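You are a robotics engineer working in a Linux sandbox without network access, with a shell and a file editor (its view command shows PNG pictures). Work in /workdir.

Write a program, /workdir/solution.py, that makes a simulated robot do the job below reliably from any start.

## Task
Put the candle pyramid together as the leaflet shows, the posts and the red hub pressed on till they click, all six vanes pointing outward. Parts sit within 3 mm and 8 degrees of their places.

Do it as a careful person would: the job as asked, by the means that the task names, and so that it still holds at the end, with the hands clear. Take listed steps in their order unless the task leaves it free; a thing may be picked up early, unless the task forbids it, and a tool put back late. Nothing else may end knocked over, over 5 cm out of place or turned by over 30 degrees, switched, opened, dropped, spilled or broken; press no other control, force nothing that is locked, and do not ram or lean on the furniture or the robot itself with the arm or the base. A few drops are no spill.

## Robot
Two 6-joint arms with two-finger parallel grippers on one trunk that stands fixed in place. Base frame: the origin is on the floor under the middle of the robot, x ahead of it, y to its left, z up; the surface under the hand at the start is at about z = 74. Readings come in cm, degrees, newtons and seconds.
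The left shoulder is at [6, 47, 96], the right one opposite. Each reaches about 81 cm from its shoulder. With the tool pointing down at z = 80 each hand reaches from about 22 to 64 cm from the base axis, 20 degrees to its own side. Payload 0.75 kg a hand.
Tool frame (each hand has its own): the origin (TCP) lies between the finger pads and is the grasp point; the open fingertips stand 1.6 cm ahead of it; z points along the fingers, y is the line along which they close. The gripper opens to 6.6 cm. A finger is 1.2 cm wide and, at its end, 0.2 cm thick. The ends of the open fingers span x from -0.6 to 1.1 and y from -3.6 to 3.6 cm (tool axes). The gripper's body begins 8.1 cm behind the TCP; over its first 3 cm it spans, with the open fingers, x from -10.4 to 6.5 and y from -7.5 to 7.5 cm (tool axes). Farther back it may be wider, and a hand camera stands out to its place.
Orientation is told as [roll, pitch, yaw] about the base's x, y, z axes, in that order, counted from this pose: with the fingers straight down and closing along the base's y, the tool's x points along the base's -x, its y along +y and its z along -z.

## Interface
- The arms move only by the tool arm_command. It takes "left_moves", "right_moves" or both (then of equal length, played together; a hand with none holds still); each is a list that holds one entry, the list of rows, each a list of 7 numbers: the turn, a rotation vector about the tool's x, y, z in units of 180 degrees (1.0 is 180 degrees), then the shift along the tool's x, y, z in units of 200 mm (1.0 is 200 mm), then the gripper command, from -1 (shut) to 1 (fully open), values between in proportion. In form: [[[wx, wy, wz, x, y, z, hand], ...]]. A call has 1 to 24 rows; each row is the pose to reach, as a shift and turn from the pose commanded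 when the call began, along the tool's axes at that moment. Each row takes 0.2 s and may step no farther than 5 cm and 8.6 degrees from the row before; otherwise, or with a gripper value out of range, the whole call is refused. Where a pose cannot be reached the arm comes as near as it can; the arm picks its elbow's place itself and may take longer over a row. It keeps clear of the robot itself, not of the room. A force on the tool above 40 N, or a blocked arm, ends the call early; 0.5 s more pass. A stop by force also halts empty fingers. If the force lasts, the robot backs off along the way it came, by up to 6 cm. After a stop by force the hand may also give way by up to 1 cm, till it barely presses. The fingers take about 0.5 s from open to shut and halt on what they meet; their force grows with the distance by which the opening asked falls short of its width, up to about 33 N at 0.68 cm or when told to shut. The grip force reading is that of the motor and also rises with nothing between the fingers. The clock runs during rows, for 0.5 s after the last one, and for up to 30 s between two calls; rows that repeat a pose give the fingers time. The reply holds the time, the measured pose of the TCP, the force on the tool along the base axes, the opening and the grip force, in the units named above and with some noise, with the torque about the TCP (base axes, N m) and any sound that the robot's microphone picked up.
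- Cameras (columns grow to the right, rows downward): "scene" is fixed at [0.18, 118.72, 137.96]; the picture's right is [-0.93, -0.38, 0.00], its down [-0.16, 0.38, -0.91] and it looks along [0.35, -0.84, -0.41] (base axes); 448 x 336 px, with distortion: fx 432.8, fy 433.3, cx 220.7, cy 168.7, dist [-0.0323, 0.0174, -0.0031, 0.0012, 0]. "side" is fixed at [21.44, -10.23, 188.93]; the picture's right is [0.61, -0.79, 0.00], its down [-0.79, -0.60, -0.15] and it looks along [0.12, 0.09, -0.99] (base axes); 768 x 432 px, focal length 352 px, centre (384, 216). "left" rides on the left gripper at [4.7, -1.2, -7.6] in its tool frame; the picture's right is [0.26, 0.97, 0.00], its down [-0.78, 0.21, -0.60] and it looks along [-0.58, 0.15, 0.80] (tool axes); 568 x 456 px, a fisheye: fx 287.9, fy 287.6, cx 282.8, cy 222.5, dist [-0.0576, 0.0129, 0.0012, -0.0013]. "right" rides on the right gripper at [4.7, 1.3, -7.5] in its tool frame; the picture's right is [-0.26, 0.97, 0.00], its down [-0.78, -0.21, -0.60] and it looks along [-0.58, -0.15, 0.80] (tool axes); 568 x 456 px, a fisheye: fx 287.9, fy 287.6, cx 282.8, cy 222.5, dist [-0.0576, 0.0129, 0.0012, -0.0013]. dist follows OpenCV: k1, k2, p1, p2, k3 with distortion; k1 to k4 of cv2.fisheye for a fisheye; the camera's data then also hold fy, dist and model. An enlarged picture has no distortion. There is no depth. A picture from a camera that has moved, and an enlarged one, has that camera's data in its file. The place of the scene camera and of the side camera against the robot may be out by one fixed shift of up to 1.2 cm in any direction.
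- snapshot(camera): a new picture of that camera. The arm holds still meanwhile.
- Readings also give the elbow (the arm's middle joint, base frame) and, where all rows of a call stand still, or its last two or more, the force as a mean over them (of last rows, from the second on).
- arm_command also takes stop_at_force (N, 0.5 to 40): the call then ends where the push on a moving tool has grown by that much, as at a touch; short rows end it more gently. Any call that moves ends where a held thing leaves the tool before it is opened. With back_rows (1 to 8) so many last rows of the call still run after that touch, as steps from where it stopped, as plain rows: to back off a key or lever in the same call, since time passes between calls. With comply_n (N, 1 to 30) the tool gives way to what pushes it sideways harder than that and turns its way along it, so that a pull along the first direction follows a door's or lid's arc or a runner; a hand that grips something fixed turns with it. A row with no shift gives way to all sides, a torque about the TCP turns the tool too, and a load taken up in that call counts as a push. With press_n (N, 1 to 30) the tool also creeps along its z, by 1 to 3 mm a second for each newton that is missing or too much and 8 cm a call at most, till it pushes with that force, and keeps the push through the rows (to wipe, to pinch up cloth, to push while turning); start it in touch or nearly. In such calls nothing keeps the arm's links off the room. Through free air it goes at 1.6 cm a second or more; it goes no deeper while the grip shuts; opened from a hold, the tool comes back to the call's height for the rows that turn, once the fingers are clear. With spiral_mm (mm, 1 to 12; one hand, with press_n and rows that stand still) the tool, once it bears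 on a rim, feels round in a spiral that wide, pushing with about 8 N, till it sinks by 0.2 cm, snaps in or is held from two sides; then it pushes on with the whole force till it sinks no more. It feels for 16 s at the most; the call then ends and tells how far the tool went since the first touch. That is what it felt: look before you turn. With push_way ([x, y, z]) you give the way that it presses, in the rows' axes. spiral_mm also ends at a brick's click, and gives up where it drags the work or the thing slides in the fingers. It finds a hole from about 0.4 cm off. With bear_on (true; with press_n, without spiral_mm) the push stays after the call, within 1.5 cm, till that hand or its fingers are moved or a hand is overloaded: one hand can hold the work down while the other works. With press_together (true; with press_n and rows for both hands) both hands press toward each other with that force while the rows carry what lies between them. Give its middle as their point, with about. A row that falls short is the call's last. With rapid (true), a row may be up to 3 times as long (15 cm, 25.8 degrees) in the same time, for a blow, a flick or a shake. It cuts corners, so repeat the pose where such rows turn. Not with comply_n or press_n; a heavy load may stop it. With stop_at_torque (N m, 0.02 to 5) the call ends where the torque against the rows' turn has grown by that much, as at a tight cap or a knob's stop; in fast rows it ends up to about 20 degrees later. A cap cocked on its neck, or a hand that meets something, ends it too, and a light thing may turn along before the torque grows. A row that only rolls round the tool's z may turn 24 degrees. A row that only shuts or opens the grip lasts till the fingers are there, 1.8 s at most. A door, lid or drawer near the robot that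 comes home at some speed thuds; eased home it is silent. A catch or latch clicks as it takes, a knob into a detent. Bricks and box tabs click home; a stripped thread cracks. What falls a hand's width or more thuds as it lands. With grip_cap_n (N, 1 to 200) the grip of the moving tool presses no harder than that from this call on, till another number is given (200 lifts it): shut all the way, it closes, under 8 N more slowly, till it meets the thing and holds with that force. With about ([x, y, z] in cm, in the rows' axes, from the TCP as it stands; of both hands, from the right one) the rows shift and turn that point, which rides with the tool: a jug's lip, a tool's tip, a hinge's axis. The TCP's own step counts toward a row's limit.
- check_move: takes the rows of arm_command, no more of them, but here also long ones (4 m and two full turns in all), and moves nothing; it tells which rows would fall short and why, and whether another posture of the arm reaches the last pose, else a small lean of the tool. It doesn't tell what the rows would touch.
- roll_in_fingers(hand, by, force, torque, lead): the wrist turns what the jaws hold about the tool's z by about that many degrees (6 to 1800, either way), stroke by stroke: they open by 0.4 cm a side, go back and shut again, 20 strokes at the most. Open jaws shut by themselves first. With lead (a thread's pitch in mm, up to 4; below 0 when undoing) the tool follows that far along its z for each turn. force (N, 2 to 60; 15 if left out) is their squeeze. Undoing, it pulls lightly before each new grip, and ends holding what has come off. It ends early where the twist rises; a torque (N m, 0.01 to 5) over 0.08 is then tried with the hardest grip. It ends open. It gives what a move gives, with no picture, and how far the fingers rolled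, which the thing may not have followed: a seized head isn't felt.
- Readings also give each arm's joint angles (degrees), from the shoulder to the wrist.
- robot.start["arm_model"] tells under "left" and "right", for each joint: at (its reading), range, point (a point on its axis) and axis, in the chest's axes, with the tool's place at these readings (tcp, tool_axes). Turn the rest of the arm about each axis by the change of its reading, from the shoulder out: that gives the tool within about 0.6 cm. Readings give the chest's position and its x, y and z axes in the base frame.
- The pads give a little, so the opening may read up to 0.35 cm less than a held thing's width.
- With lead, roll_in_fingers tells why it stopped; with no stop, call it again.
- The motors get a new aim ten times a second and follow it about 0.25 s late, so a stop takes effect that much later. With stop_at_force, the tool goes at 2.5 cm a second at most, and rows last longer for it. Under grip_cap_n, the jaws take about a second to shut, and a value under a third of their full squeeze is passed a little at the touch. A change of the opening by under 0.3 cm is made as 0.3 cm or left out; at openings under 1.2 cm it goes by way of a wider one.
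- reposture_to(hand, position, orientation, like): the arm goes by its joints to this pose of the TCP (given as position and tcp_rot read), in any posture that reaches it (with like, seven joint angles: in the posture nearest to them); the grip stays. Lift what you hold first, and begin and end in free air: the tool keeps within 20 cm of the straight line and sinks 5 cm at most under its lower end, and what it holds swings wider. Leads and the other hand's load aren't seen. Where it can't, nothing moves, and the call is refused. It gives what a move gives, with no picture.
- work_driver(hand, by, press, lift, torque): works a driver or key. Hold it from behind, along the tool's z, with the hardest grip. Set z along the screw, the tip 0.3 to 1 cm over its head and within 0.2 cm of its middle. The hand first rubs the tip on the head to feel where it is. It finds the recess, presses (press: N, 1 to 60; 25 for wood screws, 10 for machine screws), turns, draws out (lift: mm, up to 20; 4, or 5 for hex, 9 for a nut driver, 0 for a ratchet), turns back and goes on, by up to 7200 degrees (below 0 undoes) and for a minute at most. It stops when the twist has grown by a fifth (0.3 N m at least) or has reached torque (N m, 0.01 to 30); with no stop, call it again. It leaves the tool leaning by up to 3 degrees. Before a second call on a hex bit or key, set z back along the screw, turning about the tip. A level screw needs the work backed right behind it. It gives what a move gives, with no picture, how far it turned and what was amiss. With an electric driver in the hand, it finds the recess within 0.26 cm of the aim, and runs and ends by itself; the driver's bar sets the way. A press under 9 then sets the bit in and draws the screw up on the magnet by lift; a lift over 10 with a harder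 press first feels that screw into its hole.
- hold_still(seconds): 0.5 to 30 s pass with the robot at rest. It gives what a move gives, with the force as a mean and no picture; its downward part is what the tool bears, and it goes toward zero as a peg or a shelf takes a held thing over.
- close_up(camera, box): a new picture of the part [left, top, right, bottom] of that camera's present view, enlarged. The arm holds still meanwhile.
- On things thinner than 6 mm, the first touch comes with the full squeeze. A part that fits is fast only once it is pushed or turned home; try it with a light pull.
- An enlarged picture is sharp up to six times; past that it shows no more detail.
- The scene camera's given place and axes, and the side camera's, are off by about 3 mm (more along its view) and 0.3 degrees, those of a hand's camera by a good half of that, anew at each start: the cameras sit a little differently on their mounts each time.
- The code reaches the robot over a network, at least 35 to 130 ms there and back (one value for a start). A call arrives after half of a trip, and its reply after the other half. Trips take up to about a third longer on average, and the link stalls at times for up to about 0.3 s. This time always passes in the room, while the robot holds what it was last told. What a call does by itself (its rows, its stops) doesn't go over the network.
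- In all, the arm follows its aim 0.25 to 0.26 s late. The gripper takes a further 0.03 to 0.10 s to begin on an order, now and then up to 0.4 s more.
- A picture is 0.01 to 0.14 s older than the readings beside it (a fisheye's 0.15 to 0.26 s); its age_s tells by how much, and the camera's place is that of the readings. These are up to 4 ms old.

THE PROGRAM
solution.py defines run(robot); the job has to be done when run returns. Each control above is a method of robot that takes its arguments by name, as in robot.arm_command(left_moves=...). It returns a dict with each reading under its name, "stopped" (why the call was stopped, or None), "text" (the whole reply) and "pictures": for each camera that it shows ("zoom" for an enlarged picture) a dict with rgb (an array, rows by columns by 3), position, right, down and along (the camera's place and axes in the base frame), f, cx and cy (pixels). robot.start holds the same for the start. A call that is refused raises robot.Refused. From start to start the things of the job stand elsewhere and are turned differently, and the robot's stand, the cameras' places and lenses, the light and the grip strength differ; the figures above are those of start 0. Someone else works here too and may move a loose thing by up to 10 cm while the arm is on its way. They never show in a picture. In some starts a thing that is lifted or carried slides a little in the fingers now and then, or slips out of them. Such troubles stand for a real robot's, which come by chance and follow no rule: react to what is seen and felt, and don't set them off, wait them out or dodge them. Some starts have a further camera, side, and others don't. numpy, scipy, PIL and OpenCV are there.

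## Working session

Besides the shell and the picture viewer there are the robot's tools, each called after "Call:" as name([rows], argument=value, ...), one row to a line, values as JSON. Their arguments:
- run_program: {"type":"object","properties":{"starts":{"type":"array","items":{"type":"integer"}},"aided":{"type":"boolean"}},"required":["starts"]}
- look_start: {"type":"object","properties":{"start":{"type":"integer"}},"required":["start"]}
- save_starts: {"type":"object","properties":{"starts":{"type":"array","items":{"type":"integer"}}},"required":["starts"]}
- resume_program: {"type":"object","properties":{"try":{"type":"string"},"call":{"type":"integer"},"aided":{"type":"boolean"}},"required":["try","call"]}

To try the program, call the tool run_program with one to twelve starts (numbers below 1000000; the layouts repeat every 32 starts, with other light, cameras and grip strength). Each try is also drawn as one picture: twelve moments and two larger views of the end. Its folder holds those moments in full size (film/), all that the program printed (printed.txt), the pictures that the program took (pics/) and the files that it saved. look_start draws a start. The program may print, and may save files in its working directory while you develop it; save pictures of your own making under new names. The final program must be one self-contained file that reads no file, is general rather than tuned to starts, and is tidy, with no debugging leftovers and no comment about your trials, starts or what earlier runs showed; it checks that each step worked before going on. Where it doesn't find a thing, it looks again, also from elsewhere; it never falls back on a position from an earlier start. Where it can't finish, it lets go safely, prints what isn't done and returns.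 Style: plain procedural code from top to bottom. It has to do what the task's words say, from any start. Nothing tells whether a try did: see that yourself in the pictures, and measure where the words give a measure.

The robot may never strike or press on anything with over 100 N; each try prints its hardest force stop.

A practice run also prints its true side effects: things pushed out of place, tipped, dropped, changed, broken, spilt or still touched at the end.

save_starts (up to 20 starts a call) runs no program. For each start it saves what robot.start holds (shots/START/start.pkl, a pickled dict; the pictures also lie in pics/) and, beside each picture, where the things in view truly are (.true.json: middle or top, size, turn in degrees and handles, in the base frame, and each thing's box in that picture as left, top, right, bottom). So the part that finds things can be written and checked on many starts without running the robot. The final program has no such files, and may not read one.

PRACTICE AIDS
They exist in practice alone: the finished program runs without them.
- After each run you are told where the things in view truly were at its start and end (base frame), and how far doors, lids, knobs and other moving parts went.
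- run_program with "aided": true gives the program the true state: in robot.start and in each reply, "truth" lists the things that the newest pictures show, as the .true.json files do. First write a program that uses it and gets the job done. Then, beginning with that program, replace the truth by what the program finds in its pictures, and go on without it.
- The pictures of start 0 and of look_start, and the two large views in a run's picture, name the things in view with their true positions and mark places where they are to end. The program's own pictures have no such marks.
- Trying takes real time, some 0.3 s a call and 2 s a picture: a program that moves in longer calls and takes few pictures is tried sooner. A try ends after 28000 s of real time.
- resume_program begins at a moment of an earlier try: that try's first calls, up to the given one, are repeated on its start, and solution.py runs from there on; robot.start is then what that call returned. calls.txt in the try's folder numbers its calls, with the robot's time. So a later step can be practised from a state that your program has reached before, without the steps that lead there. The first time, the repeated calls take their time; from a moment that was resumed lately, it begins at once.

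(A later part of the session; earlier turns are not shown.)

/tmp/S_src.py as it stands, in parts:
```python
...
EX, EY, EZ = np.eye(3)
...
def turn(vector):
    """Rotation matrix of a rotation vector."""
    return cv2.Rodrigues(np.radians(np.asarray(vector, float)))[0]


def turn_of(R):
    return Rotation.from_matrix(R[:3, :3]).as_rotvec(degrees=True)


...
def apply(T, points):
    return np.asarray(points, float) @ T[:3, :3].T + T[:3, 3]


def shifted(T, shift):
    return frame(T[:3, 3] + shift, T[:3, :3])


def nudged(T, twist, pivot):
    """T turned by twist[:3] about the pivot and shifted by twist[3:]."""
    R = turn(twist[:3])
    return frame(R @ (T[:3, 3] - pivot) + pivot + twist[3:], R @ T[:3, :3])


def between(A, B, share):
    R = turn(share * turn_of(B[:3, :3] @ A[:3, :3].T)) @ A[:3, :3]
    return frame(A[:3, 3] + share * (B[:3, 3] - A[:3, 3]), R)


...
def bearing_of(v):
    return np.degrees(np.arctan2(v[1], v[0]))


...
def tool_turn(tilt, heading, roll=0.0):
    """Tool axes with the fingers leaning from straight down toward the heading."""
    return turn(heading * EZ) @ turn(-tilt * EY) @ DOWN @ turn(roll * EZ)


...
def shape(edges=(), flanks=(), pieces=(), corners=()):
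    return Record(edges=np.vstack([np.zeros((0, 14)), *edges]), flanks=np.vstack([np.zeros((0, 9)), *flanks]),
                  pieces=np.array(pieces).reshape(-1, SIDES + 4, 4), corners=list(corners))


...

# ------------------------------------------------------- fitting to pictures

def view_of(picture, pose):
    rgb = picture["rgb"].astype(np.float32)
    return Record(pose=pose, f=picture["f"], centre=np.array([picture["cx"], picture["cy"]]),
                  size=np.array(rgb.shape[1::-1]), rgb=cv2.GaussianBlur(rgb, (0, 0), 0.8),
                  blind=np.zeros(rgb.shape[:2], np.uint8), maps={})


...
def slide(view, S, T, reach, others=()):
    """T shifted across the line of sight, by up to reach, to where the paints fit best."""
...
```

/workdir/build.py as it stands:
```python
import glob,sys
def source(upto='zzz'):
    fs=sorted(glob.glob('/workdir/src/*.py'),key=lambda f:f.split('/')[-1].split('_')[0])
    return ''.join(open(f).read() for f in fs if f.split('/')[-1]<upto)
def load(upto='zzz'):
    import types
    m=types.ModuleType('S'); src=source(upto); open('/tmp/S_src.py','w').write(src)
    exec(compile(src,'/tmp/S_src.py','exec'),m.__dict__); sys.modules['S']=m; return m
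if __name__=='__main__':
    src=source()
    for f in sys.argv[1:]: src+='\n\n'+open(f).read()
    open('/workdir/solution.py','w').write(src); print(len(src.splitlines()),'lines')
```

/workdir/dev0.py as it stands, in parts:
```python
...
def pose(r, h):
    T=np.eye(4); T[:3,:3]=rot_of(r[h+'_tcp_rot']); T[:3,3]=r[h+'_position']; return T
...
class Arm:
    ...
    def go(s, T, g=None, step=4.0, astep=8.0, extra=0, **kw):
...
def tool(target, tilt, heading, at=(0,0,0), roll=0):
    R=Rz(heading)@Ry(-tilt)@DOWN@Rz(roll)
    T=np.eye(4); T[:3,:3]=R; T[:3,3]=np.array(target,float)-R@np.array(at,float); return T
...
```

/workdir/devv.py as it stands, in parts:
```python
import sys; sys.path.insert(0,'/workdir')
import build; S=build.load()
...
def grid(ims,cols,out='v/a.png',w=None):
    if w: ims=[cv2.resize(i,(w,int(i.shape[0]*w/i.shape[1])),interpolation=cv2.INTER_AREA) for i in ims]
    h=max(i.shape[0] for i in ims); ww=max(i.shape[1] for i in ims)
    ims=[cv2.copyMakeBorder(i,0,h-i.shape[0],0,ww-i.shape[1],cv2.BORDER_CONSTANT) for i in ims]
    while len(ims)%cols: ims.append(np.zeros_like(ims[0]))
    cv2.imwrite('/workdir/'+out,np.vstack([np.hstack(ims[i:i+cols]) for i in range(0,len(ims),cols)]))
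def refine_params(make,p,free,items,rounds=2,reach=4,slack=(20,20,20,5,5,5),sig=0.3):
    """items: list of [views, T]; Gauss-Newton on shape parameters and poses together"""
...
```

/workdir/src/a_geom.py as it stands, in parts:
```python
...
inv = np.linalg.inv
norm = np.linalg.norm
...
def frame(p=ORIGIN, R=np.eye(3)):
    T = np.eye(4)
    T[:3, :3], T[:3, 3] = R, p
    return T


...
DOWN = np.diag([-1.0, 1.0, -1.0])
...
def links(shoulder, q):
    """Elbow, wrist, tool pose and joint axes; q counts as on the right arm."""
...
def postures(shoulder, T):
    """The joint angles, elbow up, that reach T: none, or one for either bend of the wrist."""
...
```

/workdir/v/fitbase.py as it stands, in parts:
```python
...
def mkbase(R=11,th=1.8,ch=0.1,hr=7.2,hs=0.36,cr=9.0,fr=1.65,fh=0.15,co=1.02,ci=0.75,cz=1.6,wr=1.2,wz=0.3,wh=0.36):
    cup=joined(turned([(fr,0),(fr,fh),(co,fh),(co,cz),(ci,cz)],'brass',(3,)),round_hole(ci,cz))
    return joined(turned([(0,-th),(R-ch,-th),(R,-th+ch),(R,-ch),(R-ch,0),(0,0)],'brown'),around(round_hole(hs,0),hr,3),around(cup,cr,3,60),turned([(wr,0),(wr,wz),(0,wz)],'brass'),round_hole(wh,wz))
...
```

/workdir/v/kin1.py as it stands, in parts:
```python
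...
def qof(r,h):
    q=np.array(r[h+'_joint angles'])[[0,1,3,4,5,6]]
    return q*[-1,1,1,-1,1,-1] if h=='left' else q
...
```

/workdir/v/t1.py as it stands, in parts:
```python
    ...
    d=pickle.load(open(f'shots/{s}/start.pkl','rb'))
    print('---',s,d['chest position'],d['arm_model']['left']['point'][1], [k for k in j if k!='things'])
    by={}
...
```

```bash
cd /workdir; cat > solution.py <<'E'
import sys; sys.path.insert(0,'/workdir'); sys.path.insert(0,'/workdir/src')
from dev0 import *
import a_geom as G
import pickle
def rpy(T): return Rot.from_matrix(T[:3,:3]@DOWN).as_euler('xyz',degrees=True)
def run(robot):
    h='left'; a=Arm(robot,h); log=[]; sh=np.array([6,47,96.]); T=tool([46,14,104],20,-45)
    r=robot.reposture_to(hand=h,position=T[:3,3].tolist(),orientation=rpy(T).tolist()); a.cmd=T
    q=G.postures(sh,T)[0]
    def step(tag,dq,rows=1,extra=0,**kw):
        nonlocal q
        q=q+dq; T=G.links(sh,q)[2]; D=np.linalg.inv(a.cmd)@T
        a.go(T,step=max(np.linalg.norm(D[:3,3]),1e-9)/rows*1.001,extra=extra,**kw); log.append((tag,q,a.r))
    e=np.eye(6)
    for i in range(10): step('tiny j0',0.002*e[0])
    for i in range(10): step('small j0',0.02*e[0])
    for i in range(10): step('j0 .1',0.1*e[0])
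    for i in range(10): step('j5 .3',0.3*e[5])
    for i in range(10): step('j4 .1',0.1*e[4])
    for i in range(10): step('j4 .1 slow',0.1*e[4],6)
    for i in range(10): step('j4 .1 extra',0.1*e[4],1,5)
    for i in range(10): step('j1 .2',0.2*e[1])
    for i in range(10): step('j1 .2 slow',0.2*e[1],6)
    for i in range(10): step('j1 .2 stop',0.2*e[1],1,stop_at_force=30)
    for i in range(10): step('j2 1.0',1.0*e[2],2)
    pickle.dump(log,open('/workdir/v/log5.pkl','wb'))
E
cat > v/fr3.py <<'E'
from devv import *
def tcp(r,h): return frame(r[h+'_position'],Rotation.from_euler('xyz',r[h+'_tcp_rot'],degrees=True).as_matrix()@DOWN)
log=pickle.load(open('v/log5.pkl','rb')); h='left'; sh=np.array([6,47,96.]); by={}
for tag,qc,r in log:
    T=tcp(r,h); q=min(postures(sh,T),key=lambda a:norm(a-qc)); by.setdefault(tag,[]).append(q-qc)
for t,v in by.items():
    v=np.array(v); print(t.ljust(12),'std of change',np.diff(v,axis=0).std(0),'j4',v[:,4],'j1',v[:,1] if 'j1' in t else '')
E
```

```text
(no output)
```

Call:
run_program(starts=[0])

```text
start 0: the program ran to its end; ended at 123 s after 111 calls; force stops 0; side effects: none; picture: runs/009_start0/film.png
truly, at the start (base frame, cm): pyramid base middle [46.3, 4.2, 75.9], turned -7.0 degrees; turntable middle [55.0, 23.2, 84.2], turned -90.0 degrees; fir tree middle [29.5, 32.2, 77.4], turned 118.0 degrees; candle middle [33.5, -26.3, 77.7], turned -90.0 degrees; fir tree middle [40.9, 40.5, 77.4], turned -98.0 degrees; candle middle [33.5, -31.8, 77.7], turned -90.0 degrees; fir tree middle [40.3, 27.7, 77.4], turned 133.0 degrees; candle middle [33.5, -37.3, 77.7], turned -90.0 degrees; three-armed crown middle [55.0, 39.9, 75.3], turned -38.0 degrees; vane middle [49.1, -29.4, 75.4],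 turned -108.0 degrees; vane middle [44.6, -16.3, 75.1], turned 153.0 degrees; vane middle [49.0, -40.6, 75.1], turned -92.0 degrees; vane middle [37.3, -45.5, 75.1], turned -57.0 degrees; vane middle [65.6, -26.7, 75.1], turned -35.0 degrees; vane middle [69.6, -38.9, 75.1], turned -92.0 degrees; post middle [36.0, 41.7, 82.4], turned -90.0 degrees
truly, at the end (base frame, cm): pyramid base middle [46.3, 4.2, 75.9], turned -7.0 degrees; turntable middle [55.0, 23.2, 84.2], turned -90.0 degrees; fir tree middle [29.5, 32.2, 77.4], turned 118.0 degrees; candle middle [33.5, -26.3, 77.7], turned -90.0 degrees; fir tree middle [40.9, 40.5, 77.4], turned -98.0 degrees; candle middle [33.5, -31.8, 77.7], turned -90.0 degrees; fir tree middle [40.3, 27.7, 77.4], turned 133.0 degrees; candle middle [33.5, -37.3, 77.7], turned -90.0 degrees; three-armed crown middle [55.0, 39.9, 75.3], turned -38.0 degrees; vane middle [49.1, -29.4, 75.4], turned -108.0 degrees; vane middle [44.6, -16.3, 75.1], turned 153.0 degrees; vane middle [49.0, -40.6, 75.1], turned -92.0 degrees; vane middle [37.3, -45.5, 75.1], turned -57.0 degrees; vane middle [65.6, -26.7, 75.1], turned -35.0 degrees; vane middle [69.6, -38.9, 75.1], turned -92.0 degrees; post middle [36.0, 41.7, 82.4], turned -90.0 degrees
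```

```bash
cd /workdir; ./py v/fr3.py
```

```text
tiny j0      std of change [0.01 0.03 0.05 0.01 0.06 0.01] j4 [0.41 0.45 0.46 0.5  0.36 0.38 0.41 0.42 0.45 0.35] j1 
small j0     std of change [0.01 0.01 0.03 0.03 0.04 0.04] j4 [0.36 0.4  0.29 0.29 0.32 0.33 0.35 0.35 0.39 0.41] j1 
j0 .1        std of change [0.05 0.03 0.05 0.09 0.18 0.06] j4 [ 0.45  0.02 -0.11  0.19  0.18  0.17  0.18 -0.01 -0.03  0.01] j1 
j5 .3        std of change [0.02 0.02 0.1  0.11 0.32 0.23] j4 [-0.04 -0.09 -0.09  0.37  0.21  0.3  -0.3   0.22 -0.01 -0.01] j1 
j4 .1        std of change [0.01 0.04 0.09 0.09 0.19 0.1 ] j4 [-0.09 -0.19 -0.25 -0.01 -0.11 -0.23 -0.34 -0.41  0.05 -0.06] j1 
j4 .1 slow   std of change [0.02 0.01 0.11 0.04 0.24 0.03] j4 [ 0.11 -0.09 -0.18  0.45  0.27  0.18  0.09  0.18  0.05  0.05] j1 
j4 .1 extra  std of change [0.02 0.02 0.06 0.05 0.17 0.06] j4 [ 0.12  0.18  0.09  0.38  0.26  0.12 -0.01  0.23 -0.01 -0.13] j1 
j1 .2        std of change [0.03 0.19 0.06 0.09 0.06 0.05] j4 [0.15 0.28 0.25 0.28 0.27 0.25 0.27 0.24 0.36 0.36] j1 [0.75 0.68 0.61 0.41 0.75 0.73 0.71 0.53 0.82 0.62]
j1 .2 slow   std of change [0.03 0.2  0.08 0.11 0.3  0.05] j4 [-0.14  0.36  0.16 -0.04 -0.29  0.25  0.12  0.07 -0.11  0.18] j1 [0.52 0.72 0.62 0.62 0.47 0.77 0.58 0.4  0.36 0.73]
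j1 .2 stop   std of change [0.02 0.17 0.07 0.05 0.19 0.04] j4 [ 0.16  0.05  0.03  0.26  0.03 -0.01  0.22  0.16 -0.09  0.21] j1 [0.59 0.5  0.51 0.66 0.55 0.39 0.63 0.54 0.48 0.84]
j2 1.0       std of change [0.03 0.03 0.25 0.09 0.21 0.14] j4 [-0.4   0.07 -0.19 -0.13 -0.01  0.02  0.18  0.27  0.28 -0.01] j1 
```

```bash
cd /workdir
cat > src/e_move.py <<'E'


# ------------------------------------------------------------- moving an arm

FULL_OPENING = 6.6
SAG = np.array([0.0, 0.17, 0.16, 0.2, 0.2, 0.0])
DRAG = np.array([0.25, 0.55, 0.3, 0.1, 0.1, 0.1])


def new_arm(robot, side):
    arm = Record(robot=robot, side=side, shoulder=np.array(robot.start["arm_model"][side]["point"][1])
                 + robot.start["chest position"], lens=robot.start["pictures"][side], offsets=np.zeros(6),
                 signs=np.array([-1, 1, 1, -1, 1, -1]) if side == "left" else np.ones(6),
                 aim=None, span=FULL_OPENING, load=None)
    take_reading(arm, robot.start)
    arm.given_mount = inv(arm.read) @ camera_pose(arm.lens)
    arm.mount = arm.given_mount
    return arm


def camera_pose(picture):
    u, _, v = np.linalg.svd(np.stack([picture["right"], picture["down"], picture["along"]], 1))
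    return frame(picture["position"], u @ v)


def corrected(arm, T, q, offsets):
    """Where the tool truly is when it reads T at the joint angles q."""
    return links(arm.shoulder, q + offsets)[2] @ inv(links(arm.shoulder, q)[2]) @ T


def take_reading(arm, reply):
    side = arm.side
    R = Rotation.from_euler("xyz", reply[side + "_tcp_rot"], degrees=True).as_matrix() @ DOWN
    arm.read = frame(reply[side + "_position"], R)
    arm.joints = np.delete(reply[side + "_joint angles"], 2) * arm.signs
    arm.pose = corrected(arm, arm.read, arm.joints, arm.offsets)
    arm.q = nearest_posture(arm, arm.pose, arm.joints + arm.offsets)
    if arm.q is None or abs(arm.q - arm.joints - arm.offsets).max() > 1:
        arm.q = arm.joints + arm.offsets
    arm.opening, arm.force = reply[side + "_opening"], np.array(reply[side + "_force"])
    arm.reply = reply


def nearest_posture(arm, T, like):
    return min(postures(arm.shoulder, T), key=lambda q: abs(q - like).max(), default=None)


def torques(arm, q, point, force):
    """The joint torques (N m) of a force at a point of the hand."""
    elbow, wrist, _, axes = links(arm.shoulder, q)
    levers = point - np.array([arm.shoulder, arm.shoulder, elbow, wrist, wrist, wrist])
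    return (axes * np.cross(levers, force)).sum(1) / 100


def sag(arm, q):
    """How far the arm's weight turns each joint past its command."""
    elbow, wrist, T, _ = links(arm.shoulder, q)
    weight = torques(arm, q, apply(T, [-1, 0, -12]), -9 * EZ)
    weight[:3] += torques(arm, q, (elbow + wrist) / 2, -7 * EZ)[:3]
    weight[:2] += torques(arm, q, (arm.shoulder + elbow) / 2, -8 * EZ)[:2]
    return SAG * weight


def grip_value(span):
    return float(np.clip(2 * span / FULL_OPENING - 1, -1, 1))


def anchor(arm, q=None):
    """Gives the arm a command in absolute terms, so that the commanded pose is known."""
    q = arm.q if q is None else q
    arm.aim = q - arm.offsets - sag(arm, q)
    T = links(arm.shoulder, arm.aim)[2]
    angles = Rotation.from_matrix(T[:3, :3] @ DOWN).as_euler("xyz", degrees=True)
    reply = arm.robot.reposture_to(hand=arm.side, position=T[:3, 3].tolist(), orientation=angles.tolist(),
                                   like=np.insert(arm.aim * arm.signs, 2, 0.0).tolist())
    take_reading(arm, reply)
    if reply["stopped"]:
        arm.aim = None


def send(arm, aims, span=None, **options):
    """Plays commanded joint angles, one row each. Returns why it stopped, or None."""
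    arm.span = arm.span if span is None else span
    for first in range(0, len(aims), 20):
        back = inv(links(arm.shoulder, arm.aim)[2])
        steps = [back @ links(arm.shoulder, aim)[2] for aim in aims[first:first + 20]]
        rows = [[*map(float, np.r_[turn_of(D) / 180, D[:3, 3] / 20]), grip_value(arm.span)] for D in steps]
        reply = arm.robot.arm_command(**{arm.side + "_moves": [rows]}, **options)
        take_reading(arm, reply)
        arm.aim = aims[first + len(rows) - 1]
        if reply["stopped"]:
            arm.aim = None
            return reply["stopped"]
    return None


def spread(arm, aims, pace):
    """The commands with rows put in between, so that no row goes farther than the pace."""
    rows, last = [], arm.aim
    for aim in aims:
        A, B = links(arm.shoulder, last)[2], links(arm.shoulder, aim)[2]
        count = max(norm(B[:3, 3] - A[:3, 3]) / pace, norm(turn_of(inv(A) @ B)) / 7, abs(aim - last).max() / 9)
        count = int(count * 1.1) + 1
        rows += [last + (aim - last) * (k + 1) / count for k in range(count)]
        last = aim
    return rows


def follow(arm, path, pace=3.5, rest=0, span=None, **options):
    """Moves through true joint angles, allowing for sag and friction."""
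    if arm.aim is None:
        anchor(arm)
    aims, last, drag = [], arm.q, np.zeros(6)
    for q in path:
        drag = np.clip(drag + 4 * (q - last), -DRAG, DRAG)
        aims.append(q - arm.offsets - sag(arm, q) + drag)
        last = q
    rows = spread(arm, aims, pace)
    return send(arm, rows + rows[-1:] * rest, span, **options)


def straight_path(arm, start, T, step=1.5):
    """Joint angles along the straight way from the posture start to T, or None."""
    A = links(arm.shoulder, start)[2]
    count = int(max(norm(T[:3, 3] - A[:3, 3]) / step, norm(turn_of(inv(A) @ T)) / (3 * step))) + 1
    path = [start]
    for k in range(count):
        q = nearest_posture(arm, between(A, T, (k + 1) / count), path[-1])
        if q is None or abs(q - path[-1]).max() > 40:
            return None
        path.append(q)
    return path[1:]


def set_fingers(arm, span, rows=3, **options):
    if arm.aim is None:
        anchor(arm)
    return send(arm, [arm.aim] * rows, span, **options)


# --------------------------------------------------------------- taking pictures

def fisheye_pixels(lens, local):
    off = np.hypot(local[:, 0], local[:, 1])
    theta = np.arctan2(off, local[:, 2])
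    bent = theta * (1 + sum(k * theta ** (2 * n + 2) for n, k in enumerate(lens["dist"])))
    return local[:, :2] * (bent / np.maximum(off, 1e-9))[:, None] * [lens["f"], lens["fy"]] + [lens["cx"], lens["cy"]]


def look(arm, points=None, margin=18):
    """An enlarged picture from the hand's camera that takes in the points."""
    size = np.array(arm.lens["rgb"].shape[1::-1])
    middle, half = np.array([size[0] / 2, 160]), 150
    if points is not None:
        pixels = fisheye_pixels(arm.lens, apply(inv(arm.pose @ arm.mount), np.atleast_2d(points)))
        low, high = (np.clip(p, [70, 0], size - [70, 60]) for p in (pixels.min(0) - margin, pixels.max(0) + margin))
        middle, half = (low + high) / 2, np.clip((high - low).max() / 2, 40, 165)
    middle = np.clip(middle, half, size - half)
    box = np.r_[middle - half, middle + half].round().astype(int)
    picture = arm.robot.close_up(camera=arm.side, box=box.tolist())["pictures"]["zoom"]
    view = view_of(picture, np.eye(4))
    view.arm, view.joints, view.opening = arm, arm.joints, arm.opening
    view.read = camera_pose(picture) @ inv(arm.given_mount)
    locate(view)
    return view


def locate(view):
    view.tool = corrected(view.arm, view.read, view.joints, view.arm.offsets)
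    view.pose = view.tool @ view.arm.mount
E
cat > v/devlog.py <<'E'
import pickle as _pk, os as _os, time as _tm
class Logger:
    """records every call (development only)"""
    def __init__(s, robot): s._r=robot; s.start=robot.start; s.Refused=robot.Refused; s.log=[]; s.arms={}; s.tag=''
    def __getattr__(s,n):
        f=getattr(s._r,n)
        def g(**k):
            r=f(**k); s.log.append(dict(call=n,args=k,tag=s.tag,reply={a:b for a,b in r.items() if a not in('text',)},text=r.get('text','') if r.get('stopped') or 'sound' in r.get('text','') else '')); return r
        return g
E
cat > v/exp6.py <<'E'
np.set_printoptions(precision=2,suppress=True,linewidth=170)
def run(robot):
    import pickle
    L,R=new_arm(robot,'left'),new_arm(robot,'right'); log=[]; mv=[]
    L.offsets=np.array([1.21,-0.04,0.02,-2.35,1.07,0.07]); R.offsets=np.array([-0.8,-0.32,0.41,2.77,-0.95,-1.64])
    for a in (L,R): take_reading(a,robot.start); anchor(a)
    def go(a,T,pace=3.5,line=True,**k):
        q0=a.q; p=straight_path(a,a.q,T,3.0 if pace>2 else 1.0) if line else None
        if p is None:
            if line: print('no line')
            q=max(postures(a.shoulder,T),key=lambda q:q[4]); p=[q]
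        s=follow(a,p,pace,**k); 
        if s: print('stopped',s)
        else: mv.append((a.side,q0,p[-2] if len(p)>1 else q0,p[-1],a.aim,a.q,a.offsets))
    def settle(a,T):
        for i in range(3):
            e=T[:3,3]-a.pose[:3,3]
            if norm(e)<0.12: break
            q=nearest_posture(a,T,a.q); d=q-a.q; send(a,[a.aim+d])
        print('settled',i,a.pose[:3,3]-T[:3,3])
    def shot(a,name,pts=None,m=18):
        v=look(a,pts,m); v.maps={}; v.arm=None; v.rgb=v.rgb.astype(np.uint8); log.append((name,a.side,v,{b.side:(b.pose,b.opening) for b in (L,R)}))
    def home(a): go(a,frame([30,52*(1 if a is L else -1),106],tool_turn(0,0)),line=False)
    def pick(a,p,tilt,head,span,roll=0,cap=200,up=10):
        T=frame(p,tool_turn(tilt,head,roll)); P=T@frame([0,0,-5])
        go(a,frame([*P[:2,3],104],T[:3,:3]),line=False,span=span); go(a,P); go(a,T,1.0); settle(a,T); shot(a,'pre',apply(T,[[0,0,0],[0,0,3]]),70)
        set_fingers(a,0,4,grip_cap_n=cap); print('opening',a.opening,a.reply[a.side+'_grasp_force']); go(a,shifted(T,up*EZ),1.5,rest=1); shot(a,'held',apply(a.pose,[[0,0,0],[0,0,3]]),90); return T
    def put(a,T):
        go(a,frame([*T[:2,3],104],T[:3,:3]),line=False); go(a,shifted(T,3*EZ)); go(a,shifted(T,0.5*EZ),1); set_fingers(a,5); go(a,frame([*T[:2,3],104],T[:3,:3]))
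    def show(a,b,name,pts,tilt,head,z=104,dist=10,more=()):
        T=frame([36,0,z],tool_turn(tilt,head)); go(a,T,line=False); sg=1 if b is R else -1
        for c,half,el in pts:
            c=a.pose[:3,3]+c*EZ; Rb=tool_turn(el,62*sg); go(b,frame(c-Rb@[1,0,dist],Rb),line=False,rest=2); shot(b,name,[c+half*EZ,c-half*EZ],25)
        home(b)
    home(R); home(L)
    T=frame([34,18,74+1.6+1],tool_turn(0,-40)); go(L,shifted(T,25*EZ),line=False,span=0); go(L,T,2)
    for k in range(1,14):
        Tk=shifted(T,-0.5*k*EZ); s=follow(L,[nearest_posture(L,Tk,L.q)],rest=3)
        if s: print(s); break
        print('press',-0.5*k+1,L.pose[:3,3]-T[:3,3]+EZ,L.reply.get('left_mean force'),L.aim+L.offsets+sag(L,L.q)-L.q)
    go(L,shifted(T,25*EZ)); 
    T=pick(L,[29.5,32.2,78.0],30,-32,4.5); show(L,R,'tree',[(-0.5,3.5,55),(-3,1.5,65)],30,-60,dist=7); put(L,T)
    T=pick(L,[36,41.7,86],30,-10,3.5,up=12); show(L,R,'post',[(-9,2.5,55),(-4,8,55),(3,2.5,55)],30,-60,110,8); put(L,T)
    T=pick(L,[55,23.2,87],30,-25,4,up=10); show(L,R,'tt',[(-10,4,62),(-10,4,80),(-3,10,55)],30,-60,112,10); put(L,T)
    home(L)
    T=pick(R,[33.5,-37.3,79],20,10,3.5); show(R,L,'candle',[(-1.5,4,55)],20,60,dist=7); put(R,T)
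    pickle.dump((log,mv),open('/workdir/v/log6.pkl','wb'))
E
python3 build.py v/exp6.py
```

```text
673 lines
```

Call:
run_program(starts=[0])

```text
start 0: the program crashed; ended at 54 s after 31 calls; force stops 1, the hardest at 44 N; side effects: pyramid tree0 is still touched; picture: runs/010_start0/film.png
truly, at the start (base frame, cm): pyramid base middle [46.3, 4.2, 75.9], turned -7.0 degrees; turntable middle [55.0, 23.2, 84.2], turned -90.0 degrees; fir tree middle [29.5, 32.2, 77.4], turned 118.0 degrees; candle middle [33.5, -26.3, 77.7], turned -90.0 degrees; fir tree middle [40.9, 40.5, 77.4], turned -98.0 degrees; candle middle [33.5, -31.8, 77.7], turned -90.0 degrees; fir tree middle [40.3, 27.7, 77.4], turned 133.0 degrees; candle middle [33.5, -37.3, 77.7], turned -90.0 degrees; three-armed crown middle [55.0, 39.9, 75.3], turned -38.0 degrees; vane middle [49.1, -29.4, 75.4], turned -108.0 degrees; vane middle [44.6, -16.3, 75.1], turned 153.0 degrees; vane middle [49.0, -40.6, 75.1], turned -92.0 degrees; vane middle [37.3, -45.5, 75.1], turned -57.0 degrees; vane middle [65.6, -26.7, 75.1], turned -35.0 degrees; vane middle [69.6, -38.9, 75.1], turned -92.0 degrees; post middle [36.0, 41.7, 82.4], turned -90.0 degrees
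truly, at the end (base frame, cm): pyramid base middle [46.3, 4.2, 75.9], turned -7.0 degrees; turntable middle [55.0, 23.2, 84.2], turned -90.0 degrees; fir tree middle [35.5, 0.1, 103.8], turned 90.0 degrees; candle middle [33.5, -26.3, 77.7], turned -90.0 degrees; fir tree middle [40.9, 40.5, 77.4], turned -98.0 degrees; candle middle [33.5, -31.8, 77.7], turned -90.0 degrees; fir tree middle [40.3, 27.7, 77.4], turned 133.0 degrees; candle middle [33.5, -37.3, 77.7], turned -90.0 degrees; three-armed crown middle [55.0, 39.9, 75.3], turned -38.0 degrees; vane middle [49.1, -29.4, 75.4], turned -108.0 degrees; vane middle [44.6, -16.3, 75.1], turned 153.0 degrees; vane middle [49.0, -40.6, 75.1], turned -92.0 degrees; vane middle [37.3, -45.5, 75.1], turned -57.0 degrees; vane middle [65.6, -26.7, 75.1], turned -35.0 degrees; vane middle [69.6, -38.9, 75.1], turned -92.0 degrees; post middle [36.0, 41.7, 82.4], turned -90.0 degrees
press 0.5 [ 0.02 -0.2   0.71] [0.52, -1.16, 2.06] [ 0.42  0.74  0.53 -0.08 -0.3   0.28]
press 0.0 [-0.   -0.08  0.11] [-0.56, 0.01, 2.34] [ 0.32  0.65  0.43  0.12 -0.3   0.11]
press -0.5 [ 0.01 -0.08  0.06] [-3.78, 2.98, 12.72] [ 0.31  1.29  0.43  0.1  -0.94  0.03]
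press -1.0 [ 0.02 -0.08  0.04] [-8.48, 6.96, 24.14] [ 0.3   1.97  0.42  0.1  -1.61 -0.01]
press -1.5 [ 0.03 -0.08  0.03] [-11.44, 11.2, 33.35] [ 0.25  2.68  0.29  0.08 -2.29 -0.05]
stopped in row 2 (left hand): the force on the tool passed its limit at 44 N (the readings are from after the stop); the commanded pose is now the measured one
settled 2 [-0.05  0.   -0.11]
opening 2.42 33.1
Traceback (most recent call last):
  File "solution.py", line 668, in run
    T=pick(L,[29.5,32.2,78.0],30,-32,4.5); show(L,R,'tree',[(-0.5,3.5,55),(-3,1.5,65)],30,-60,dist=7); put(L,T)
                                           ~~~~^^^^^^^^^^^^^^^^^^^^^^^^^^^^^^^^^^^^^^^^^^^^^^^^^^^^^^
  File "solution.py", line 660, in show
    home(b)
    ~~~~^^^
  File "solution.py", line 649, in home
    def home(a): go(a,frame([30,52*(1 if a is L else -1),106],tool_turn(0,0)),line=False)
                 ~~^^^^^^^^^^^^^^^^^^^^^^^^^^^^^^^^^^^^^^^^^^^^^^^^^^^^^^^^^^^^^^^^^^^^^^
  File "solution.py", line 638, in go
    s=follow(a,p,pace,**k);
  File "solution.py", line 573, in follow
    return send(arm, rows + rows[-1:] * rest, span, **options)
  File "solution.py", line 542, in send
    reply = arm.robot.arm_command(**{arm.side + "_moves": [rows]}, **options)
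Refused: row 12 steps farther than a row can; nothing moved
```

```bash
cd /workdir; python3 - <<'E'
s=open('src/e_move.py').read()
a=s.index("    arm.span = arm.span if span is None else span\n    for first"); b=s.index("def follow(")
s=s[:a]+'''    arm.span = arm.span if span is None else span
    while aims:
        back, rows = inv(links(arm.shoulder, arm.aim)[2]), []
        for aim in aims[:24]:
            step = back @ links(arm.shoulder, aim)[2]
            row = np.r_[turn_of(step) / 180, step[:3, 3] / 20]
            if rows and norm(row[:3] - rows[-1][:3]) * 180 > 8.5:
                break
            rows.append([*row.tolist(), grip_value(arm.span)])
        reply = arm.robot.arm_command(**{arm.side + "_moves": [rows]}, **options)
        take_reading(arm, reply)
        arm.aim, aims = aims[len(rows) - 1], aims[len(rows):]
        if reply["stopped"]:
            arm.aim = None
            return reply["stopped"]
    return None


def spread(arm, aims, pace):
    """The commands with rows put in between, so that no row goes farther than the pace."""
    rows, last = [], arm.aim
    for aim in aims:
        shares = np.linspace(0, 1, int(abs(aim - last).max() / 3) + 2)
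        poses = [links(arm.shoulder, last + share * (aim - last))[2] for share in shares]
        lengths = np.cumsum([0] + [max(norm(B[:3, 3] - A[:3, 3]) / pace, norm(turn_of(inv(A) @ B)) / 7.6,
                                       abs(aim - last).max() * shares[1] / 10, 1e-9)
                                   for A, B in zip(poses, poses[1:])])
        marks = np.linspace(0, lengths[-1], int(lengths[-1]) + 2)[1:]
        rows += [last + share * (aim - last) for share in np.interp(marks, lengths, shares)]
        last = aim
    return rows


'''+s[b:]
open('src/e_move.py','w').write(s)
s=open('v/exp6.py').read()
a=s.index("    T=frame([34,18"); b=s.index("    T=pick(L,[29.5")
open('v/exp6.py','w').write(s[:a]+s[b:])
E
python3 build.py v/exp6.py
```

```text
674 lines
```

Call:
run_program(starts=[0])

```text
start 0: the program ran to its end; ended at 161 s after 88 calls; force stops 0; side effects: none; picture: runs/011_start0/film.png
truly, at the start (base frame, cm): pyramid base middle [46.3, 4.2, 75.9], turned -7.0 degrees; turntable middle [55.0, 23.2, 84.2], turned -90.0 degrees; fir tree middle [29.5, 32.2, 77.4], turned 118.0 degrees; candle middle [33.5, -26.3, 77.7], turned -90.0 degrees; fir tree middle [40.9, 40.5, 77.4], turned -98.0 degrees; candle middle [33.5, -31.8, 77.7], turned -90.0 degrees; fir tree middle [40.3, 27.7, 77.4], turned 133.0 degrees; candle middle [33.5, -37.3, 77.7], turned -90.0 degrees; three-armed crown middle [55.0, 39.9, 75.3], turned -38.0 degrees; vane middle [49.1, -29.4, 75.4], turned -108.0 degrees; vane middle [44.6, -16.3, 75.1], turned 153.0 degrees; vane middle [49.0, -40.6, 75.1], turned -92.0 degrees; vane middle [37.3, -45.5, 75.1], turned -57.0 degrees; vane middle [65.6, -26.7, 75.1], turned -35.0 degrees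; vane middle [69.6, -38.9, 75.1], turned -92.0 degrees; post middle [36.0, 41.7, 82.4], turned -90.0 degrees
truly, at the end (base frame, cm): pyramid base middle [46.3, 4.2, 75.9], turned -7.0 degrees; turntable middle [55.0, 23.3, 84.2], turned -96.0 degrees; fir tree middle [31.7, 29.1, 75.2], turned 18.0 degrees; candle middle [33.5, -26.3, 77.7], turned -90.0 degrees; fir tree middle [40.9, 40.5, 77.4], turned -98.0 degrees; candle middle [33.5, -31.8, 77.7], turned -90.0 degrees; fir tree middle [40.3, 27.7, 77.4], turned 133.0 degrees; candle middle [33.5, -37.3, 77.7], turned -89.0 degrees; three-armed crown middle [55.0, 39.9, 75.3], turned -38.0 degrees; vane middle [49.1, -29.4, 75.4], turned -108.0 degrees; vane middle [44.6, -16.3, 75.1], turned 153.0 degrees; vane middle [49.0, -40.6, 75.1], turned -92.0 degrees; vane middle [37.3, -45.5, 75.1], turned -57.0 degrees; vane middle [65.6, -26.7, 75.1], turned -35.0 degrees; vane middle [69.6, -38.9, 75.1], turned -92.0 degrees; post middle [36.0, 41.7, 82.4], turned -90.0 degrees
settled 1 [-0.02 -0.06 -0.01]
opening 1.89 32.7
settled 2 [ 0.25 -0.06  0.08]
opening 1.33 33.2
settled 2 [0.08 0.04 0.  ]
opening 0.37 33.2
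settled 2 [ 0.12  0.03 -0.03]
opening 1.27 33.4
```

```bash
cd /workdir; cat > v/d6.py <<'E'
from devv import *
log,mv=pickle.load(open('v/log6.pkl','rb'))
ims=[]
for i,(n,s,v,_) in enumerate(log):
    im=v.rgb[:,:,::-1].copy(); cv2.putText(im,f'{i} {n}',(5,25),0,0.9,(0,255,255),2); ims.append(im)
grid(ims,6,w=310)
E
./py v/d6.py
```

```text
(no output)
```

View /workdir/v/a.png

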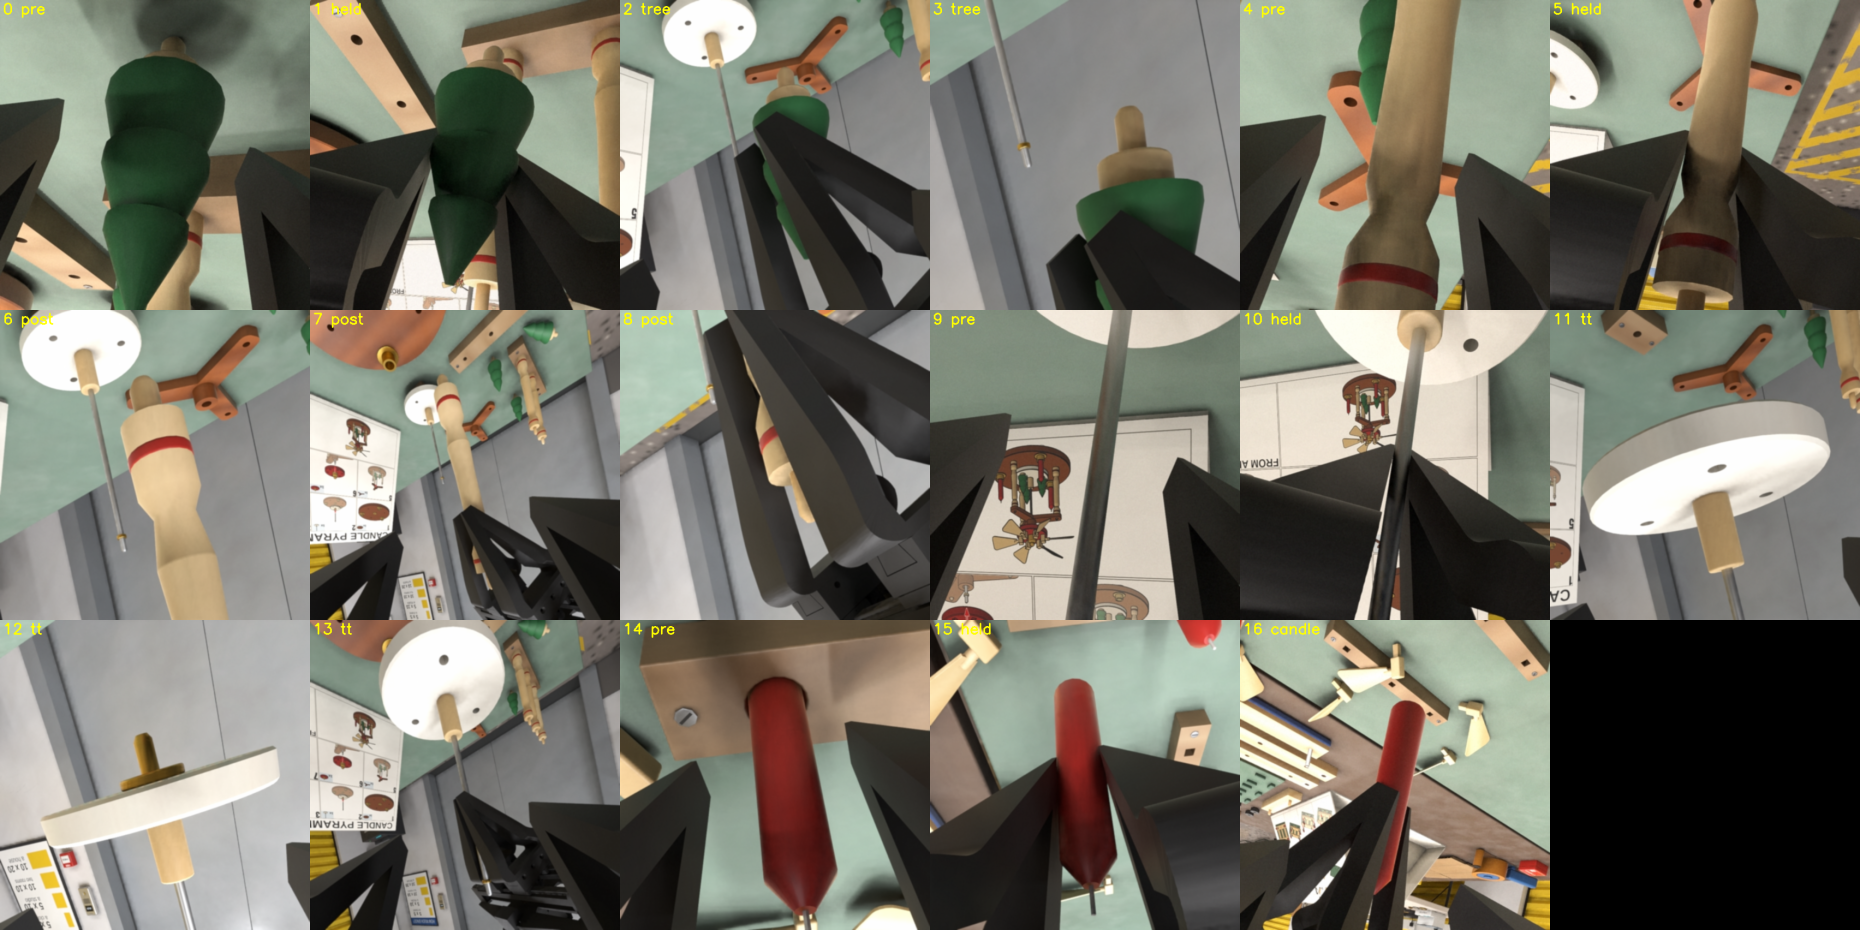

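```bash
cd /workdir; cat > src/f_calib.py <<'E'


# ---------------------------------------------------------------- calibration

def calibrate(world):
    """Finds the joints' offsets, the cameras' seats and the base's place from all sightings of the base."""
    arms = list(world.arms.values())

    def unpack(x):
        mounts = [nudged(a.given_mount, x[12 * k + 6:12 * k + 12], a.given_mount[:3, 3]) for k, a in enumerate(arms)]
        return [x[0:6], x[12:18]], mounts, frame(x[24:27], turn(x[27] * EZ))

    def misses(x, sightings):
        offsets, mounts, base = unpack(x)
        rows = []
        for s in sightings:
            k = arms.index(s.arm)
            T = links(s.arm.shoulder, s.joints + offsets[k])[2] @ s.tail @ mounts[k] @ s.base
            rows.append(s.weight @ np.r_[turn_of(base @ inv(T)), base[:3, 3] - T[:3, 3]])
        return np.array(rows)

    spread_of = np.r_[np.tile([1.5, 0.4, 0.5, 3, 3, 4, 0.2, 0.2, 0.2, 0.15, 0.15, 0.15], 2), 50, 50, 0.3, 100]
    usual = np.r_[np.zeros(24), world.base[:2, 3], TABLE_HEIGHT + BASE_TOP, bearing_of(world.base[:3, 0])]
    x = np.r_[world.tuning, world.base[:3, 3], usual[27]]
    for _ in range(3):
        miss = misses(x, world.sightings)
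        J = np.stack([(misses(x + 0.01 * e, world.sightings) - miss) / 0.01 for e in np.eye(28)], -1)
        trust = 1 / (1 + (miss ** 2).sum(1) / max(30, 4 * np.median((miss ** 2).sum(1))))
        H = np.einsum("s,sik,sil->kl", trust, J, J) + np.diag(spread_of ** -2.0)
        x = x - np.linalg.solve(H, np.einsum("s,sik,si->k", trust, J, miss) + (x - usual) / spread_of ** 2)
    world.tuning = x[:24]
    offsets, mounts, world.base = unpack(x)
    world.table = world.base[2, 3] - BASE_TOP
    for arm, offset, mount in zip(arms, offsets, mounts):
        arm.offsets, arm.mount = offset, mount
        take_reading(arm, arm.reply)
    return np.sqrt((misses(x, world.sightings) ** 2).mean(1))


def note_base(world, view, found):
    """Keeps a fit of the base for the calibration."""
    scatter = inv(found.info / 4 + 1e-6 * np.eye(6)) + np.diag([0.06, 0.06, 0.06, 0.02, 0.02, 0.02]) ** 2
    tail = inv(links(view.arm.shoulder, view.joints)[2]) @ view.read
    world.sightings.append(Record(arm=view.arm, joints=view.joints, tail=tail, base=inv(view.pose) @ found.pose,
                                  weight=np.linalg.cholesky(inv(scatter)).T))
E
cat > v/cal0.py <<'E'
from devv import *
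from fitbase import mkbase
S.TABLE_HEIGHT=74; S.BASE_TOP=2.4
class FakeRobot: pass
def fake_world(start):
    r=FakeRobot(); r.start=pickle.load(open(f'shots/{start}/start.pkl','rb'))
    return Record(arms={s:new_arm(r,s) for s in ('left','right')},sightings=[],tuning=np.zeros(24))
def mkview(arm,z,r):
    take_reading(arm,r); v=view_of(z,np.eye(4)); v.arm,v.joints,v.opening=arm,arm.joints,arm.opening; v.read=camera_pose(z)@inv(arm.given_mount); locate(v); return v
if __name__=='__main__':
    import inspect
    p={k:v.default for k,v in inspect.signature(mkbase).parameters.items()}
    p.update(hr=7.2,cr=8.8,fh=0.2,co=1.07,ci=0.71,cz=1.5,wz=0.4,wh=0.345,ch=0.1)
    Ws=[]
    for st,n in ((0,463),(4,418),(2,525)):
        W=fake_world(st); B,log=pickle.load(open(f'v/log2_{n}.pkl','rb')); W.base=frame([*B['centre'][:2],76.4],turn(B['yaw']*EZ))
        W.views=[mkview(W.arms[h],z,r) for _,h,z,r,Tc in log]; Ws.append(W)
    for rnd in range(3):
        M=mkbase(**p); items=[]
        for W in Ws:
            W.sightings=[]
            for v in W.views:
                locate(v); T=slide(v,M,W.base,4) if rnd==0 else W.base
                f=fit([v],M,T,(5,5,5,2,2,2),reaches=(20,14,10,8,5,3,2) if rnd==0 else (4,3,2,2)); note_base(W,v,f)
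            e=calibrate(W); print(np.median(e).round(2),e.max().round(2),W.base[:3,3],W.tuning[:12],W.tuning[12:])
            for v in W.views: locate(v)
            items.append([W.views[::2],W.base])
        p=refine_params(mkbase,p,[k for k in p if k not in ('hr',)],items,reach=3)
    pickle.dump([(W.tuning,W.base) for W in Ws],open('v/cal.pkl','wb'))
E
time ./py v/cal0.py
```

```text
0.39 1.83 [46.42  4.35 76.3 ] [ 1.43  0.01  0.04 -2.39  0.94  0.28  0.   -0.08  0.01  0.14 -0.07 -0.33] [-0.87 -0.34  0.44  2.79 -0.97 -1.78  0.09 -0.25  0.01 -0.02 -0.11 -0.11]
0.41 1.49 [41.58 -5.34 76.32] [ 1.86  0.05  0.02 -3.21  3.18  2.89 -0.04 -0.18 -0.01  0.03  0.12 -0.21] [ 0.27 -0.05  0.01  0.06  0.45  1.63 -0.08 -0.06  0.02  0.08 -0.11  0.06]
0.24 0.62 [52.84 -7.94 76.35] [-0.04  0.16 -0.14  0.89 -0.01 -0.26 -0.04 -0.15  0.02 -0.17 -0.08  0.02] [ 0.48 -0.24  0.29 -0.37 -2.01  5.08  0.02 -0.08  0.02 -0.   -0.03  0.  ]
score 0.77 min 0.75 R=10.990(0.003) th=1.819(0.017) ch=0.118(0.010) hs=0.358(0.003) cr=8.812(0.003) fr=1.654(0.005) fh=0.211(0.017) co=1.065(0.003) ci=0.698(0.003) cz=1.505(0.007) wr=1.204(0.007) wz=0.405(0.012) wh=0.342(0.005)
0.35 1.78 [46.41  4.34 76.29] [ 1.41  0.05  0.05 -2.4   0.91  0.26 -0.   -0.11  0.01  0.14 -0.07 -0.32] [-0.86 -0.3   0.42  2.79 -0.96 -1.79  0.08 -0.25  0.01 -0.03 -0.11 -0.11]
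0.42 1.53 [41.56 -5.34 76.3 ] [ 1.85  0.1  -0.   -3.21  3.19  2.87 -0.04 -0.17 -0.01  0.02  0.12 -0.21] [ 0.29  0.   -0.    0.06  0.45  1.64 -0.08 -0.05  0.02  0.08 -0.11  0.07]
0.21 0.63 [52.83 -7.94 76.34] [-0.04  0.2  -0.17  0.9   0.01 -0.28 -0.05 -0.14  0.02 -0.17 -0.09  0.02] [ 0.49 -0.2   0.28 -0.37 -2.01  5.09  0.02 -0.08  0.02 -0.01 -0.03  0.01]
score 0.77 min 0.75 R=10.983(0.003) th=1.819(0.017) ch=0.117(0.010) hs=0.358(0.003) cr=8.809(0.003) fr=1.653(0.005) fh=0.209(0.017) co=1.065(0.003) ci=0.697(0.003) cz=1.506(0.007) wr=1.204(0.007) wz=0.406(0.012) wh=0.342(0.005)
0.35 1.78 [46.41  4.35 76.3 ] [ 1.41  0.05  0.04 -2.4   0.92  0.26 -0.   -0.11  0.01  0.14 -0.07 -0.31] [-0.86 -0.29  0.41  2.79 -0.95 -1.78  0.08 -0.25  0.01 -0.03 -0.11 -0.1 ]
0.41 1.54 [41.56 -5.34 76.3 ] [ 1.85  0.1  -0.01 -3.21  3.2   2.86 -0.04 -0.16 -0.01  0.01  0.12 -0.2 ] [ 0.29  0.01 -0.01  0.06  0.45  1.64 -0.08 -0.05  0.02  0.07 -0.11  0.07]
0.22 0.64 [52.82 -7.93 76.34] [-0.05  0.21 -0.18  0.9   0.02 -0.29 -0.05 -0.15  0.02 -0.17 -0.09  0.03] [ 0.5  -0.2   0.28 -0.37 -2.01  5.09  0.02 -0.08  0.02 -0.01 -0.03  0.03]
score 0.77 min 0.75 R=10.978(0.003) th=1.819(0.015) ch=0.117(0.000) hs=0.358(0.003) cr=8.805(0.003) fr=1.652(0.005) fh=0.209(0.017) co=1.064(0.003) ci=0.696(0.003) cz=1.506(0.006) wr=1.204(0.007) wz=0.406(0.011) wh=0.342(0.005)
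real	0m32.428s
user	0m30.877s
sys	0m1.131s
```

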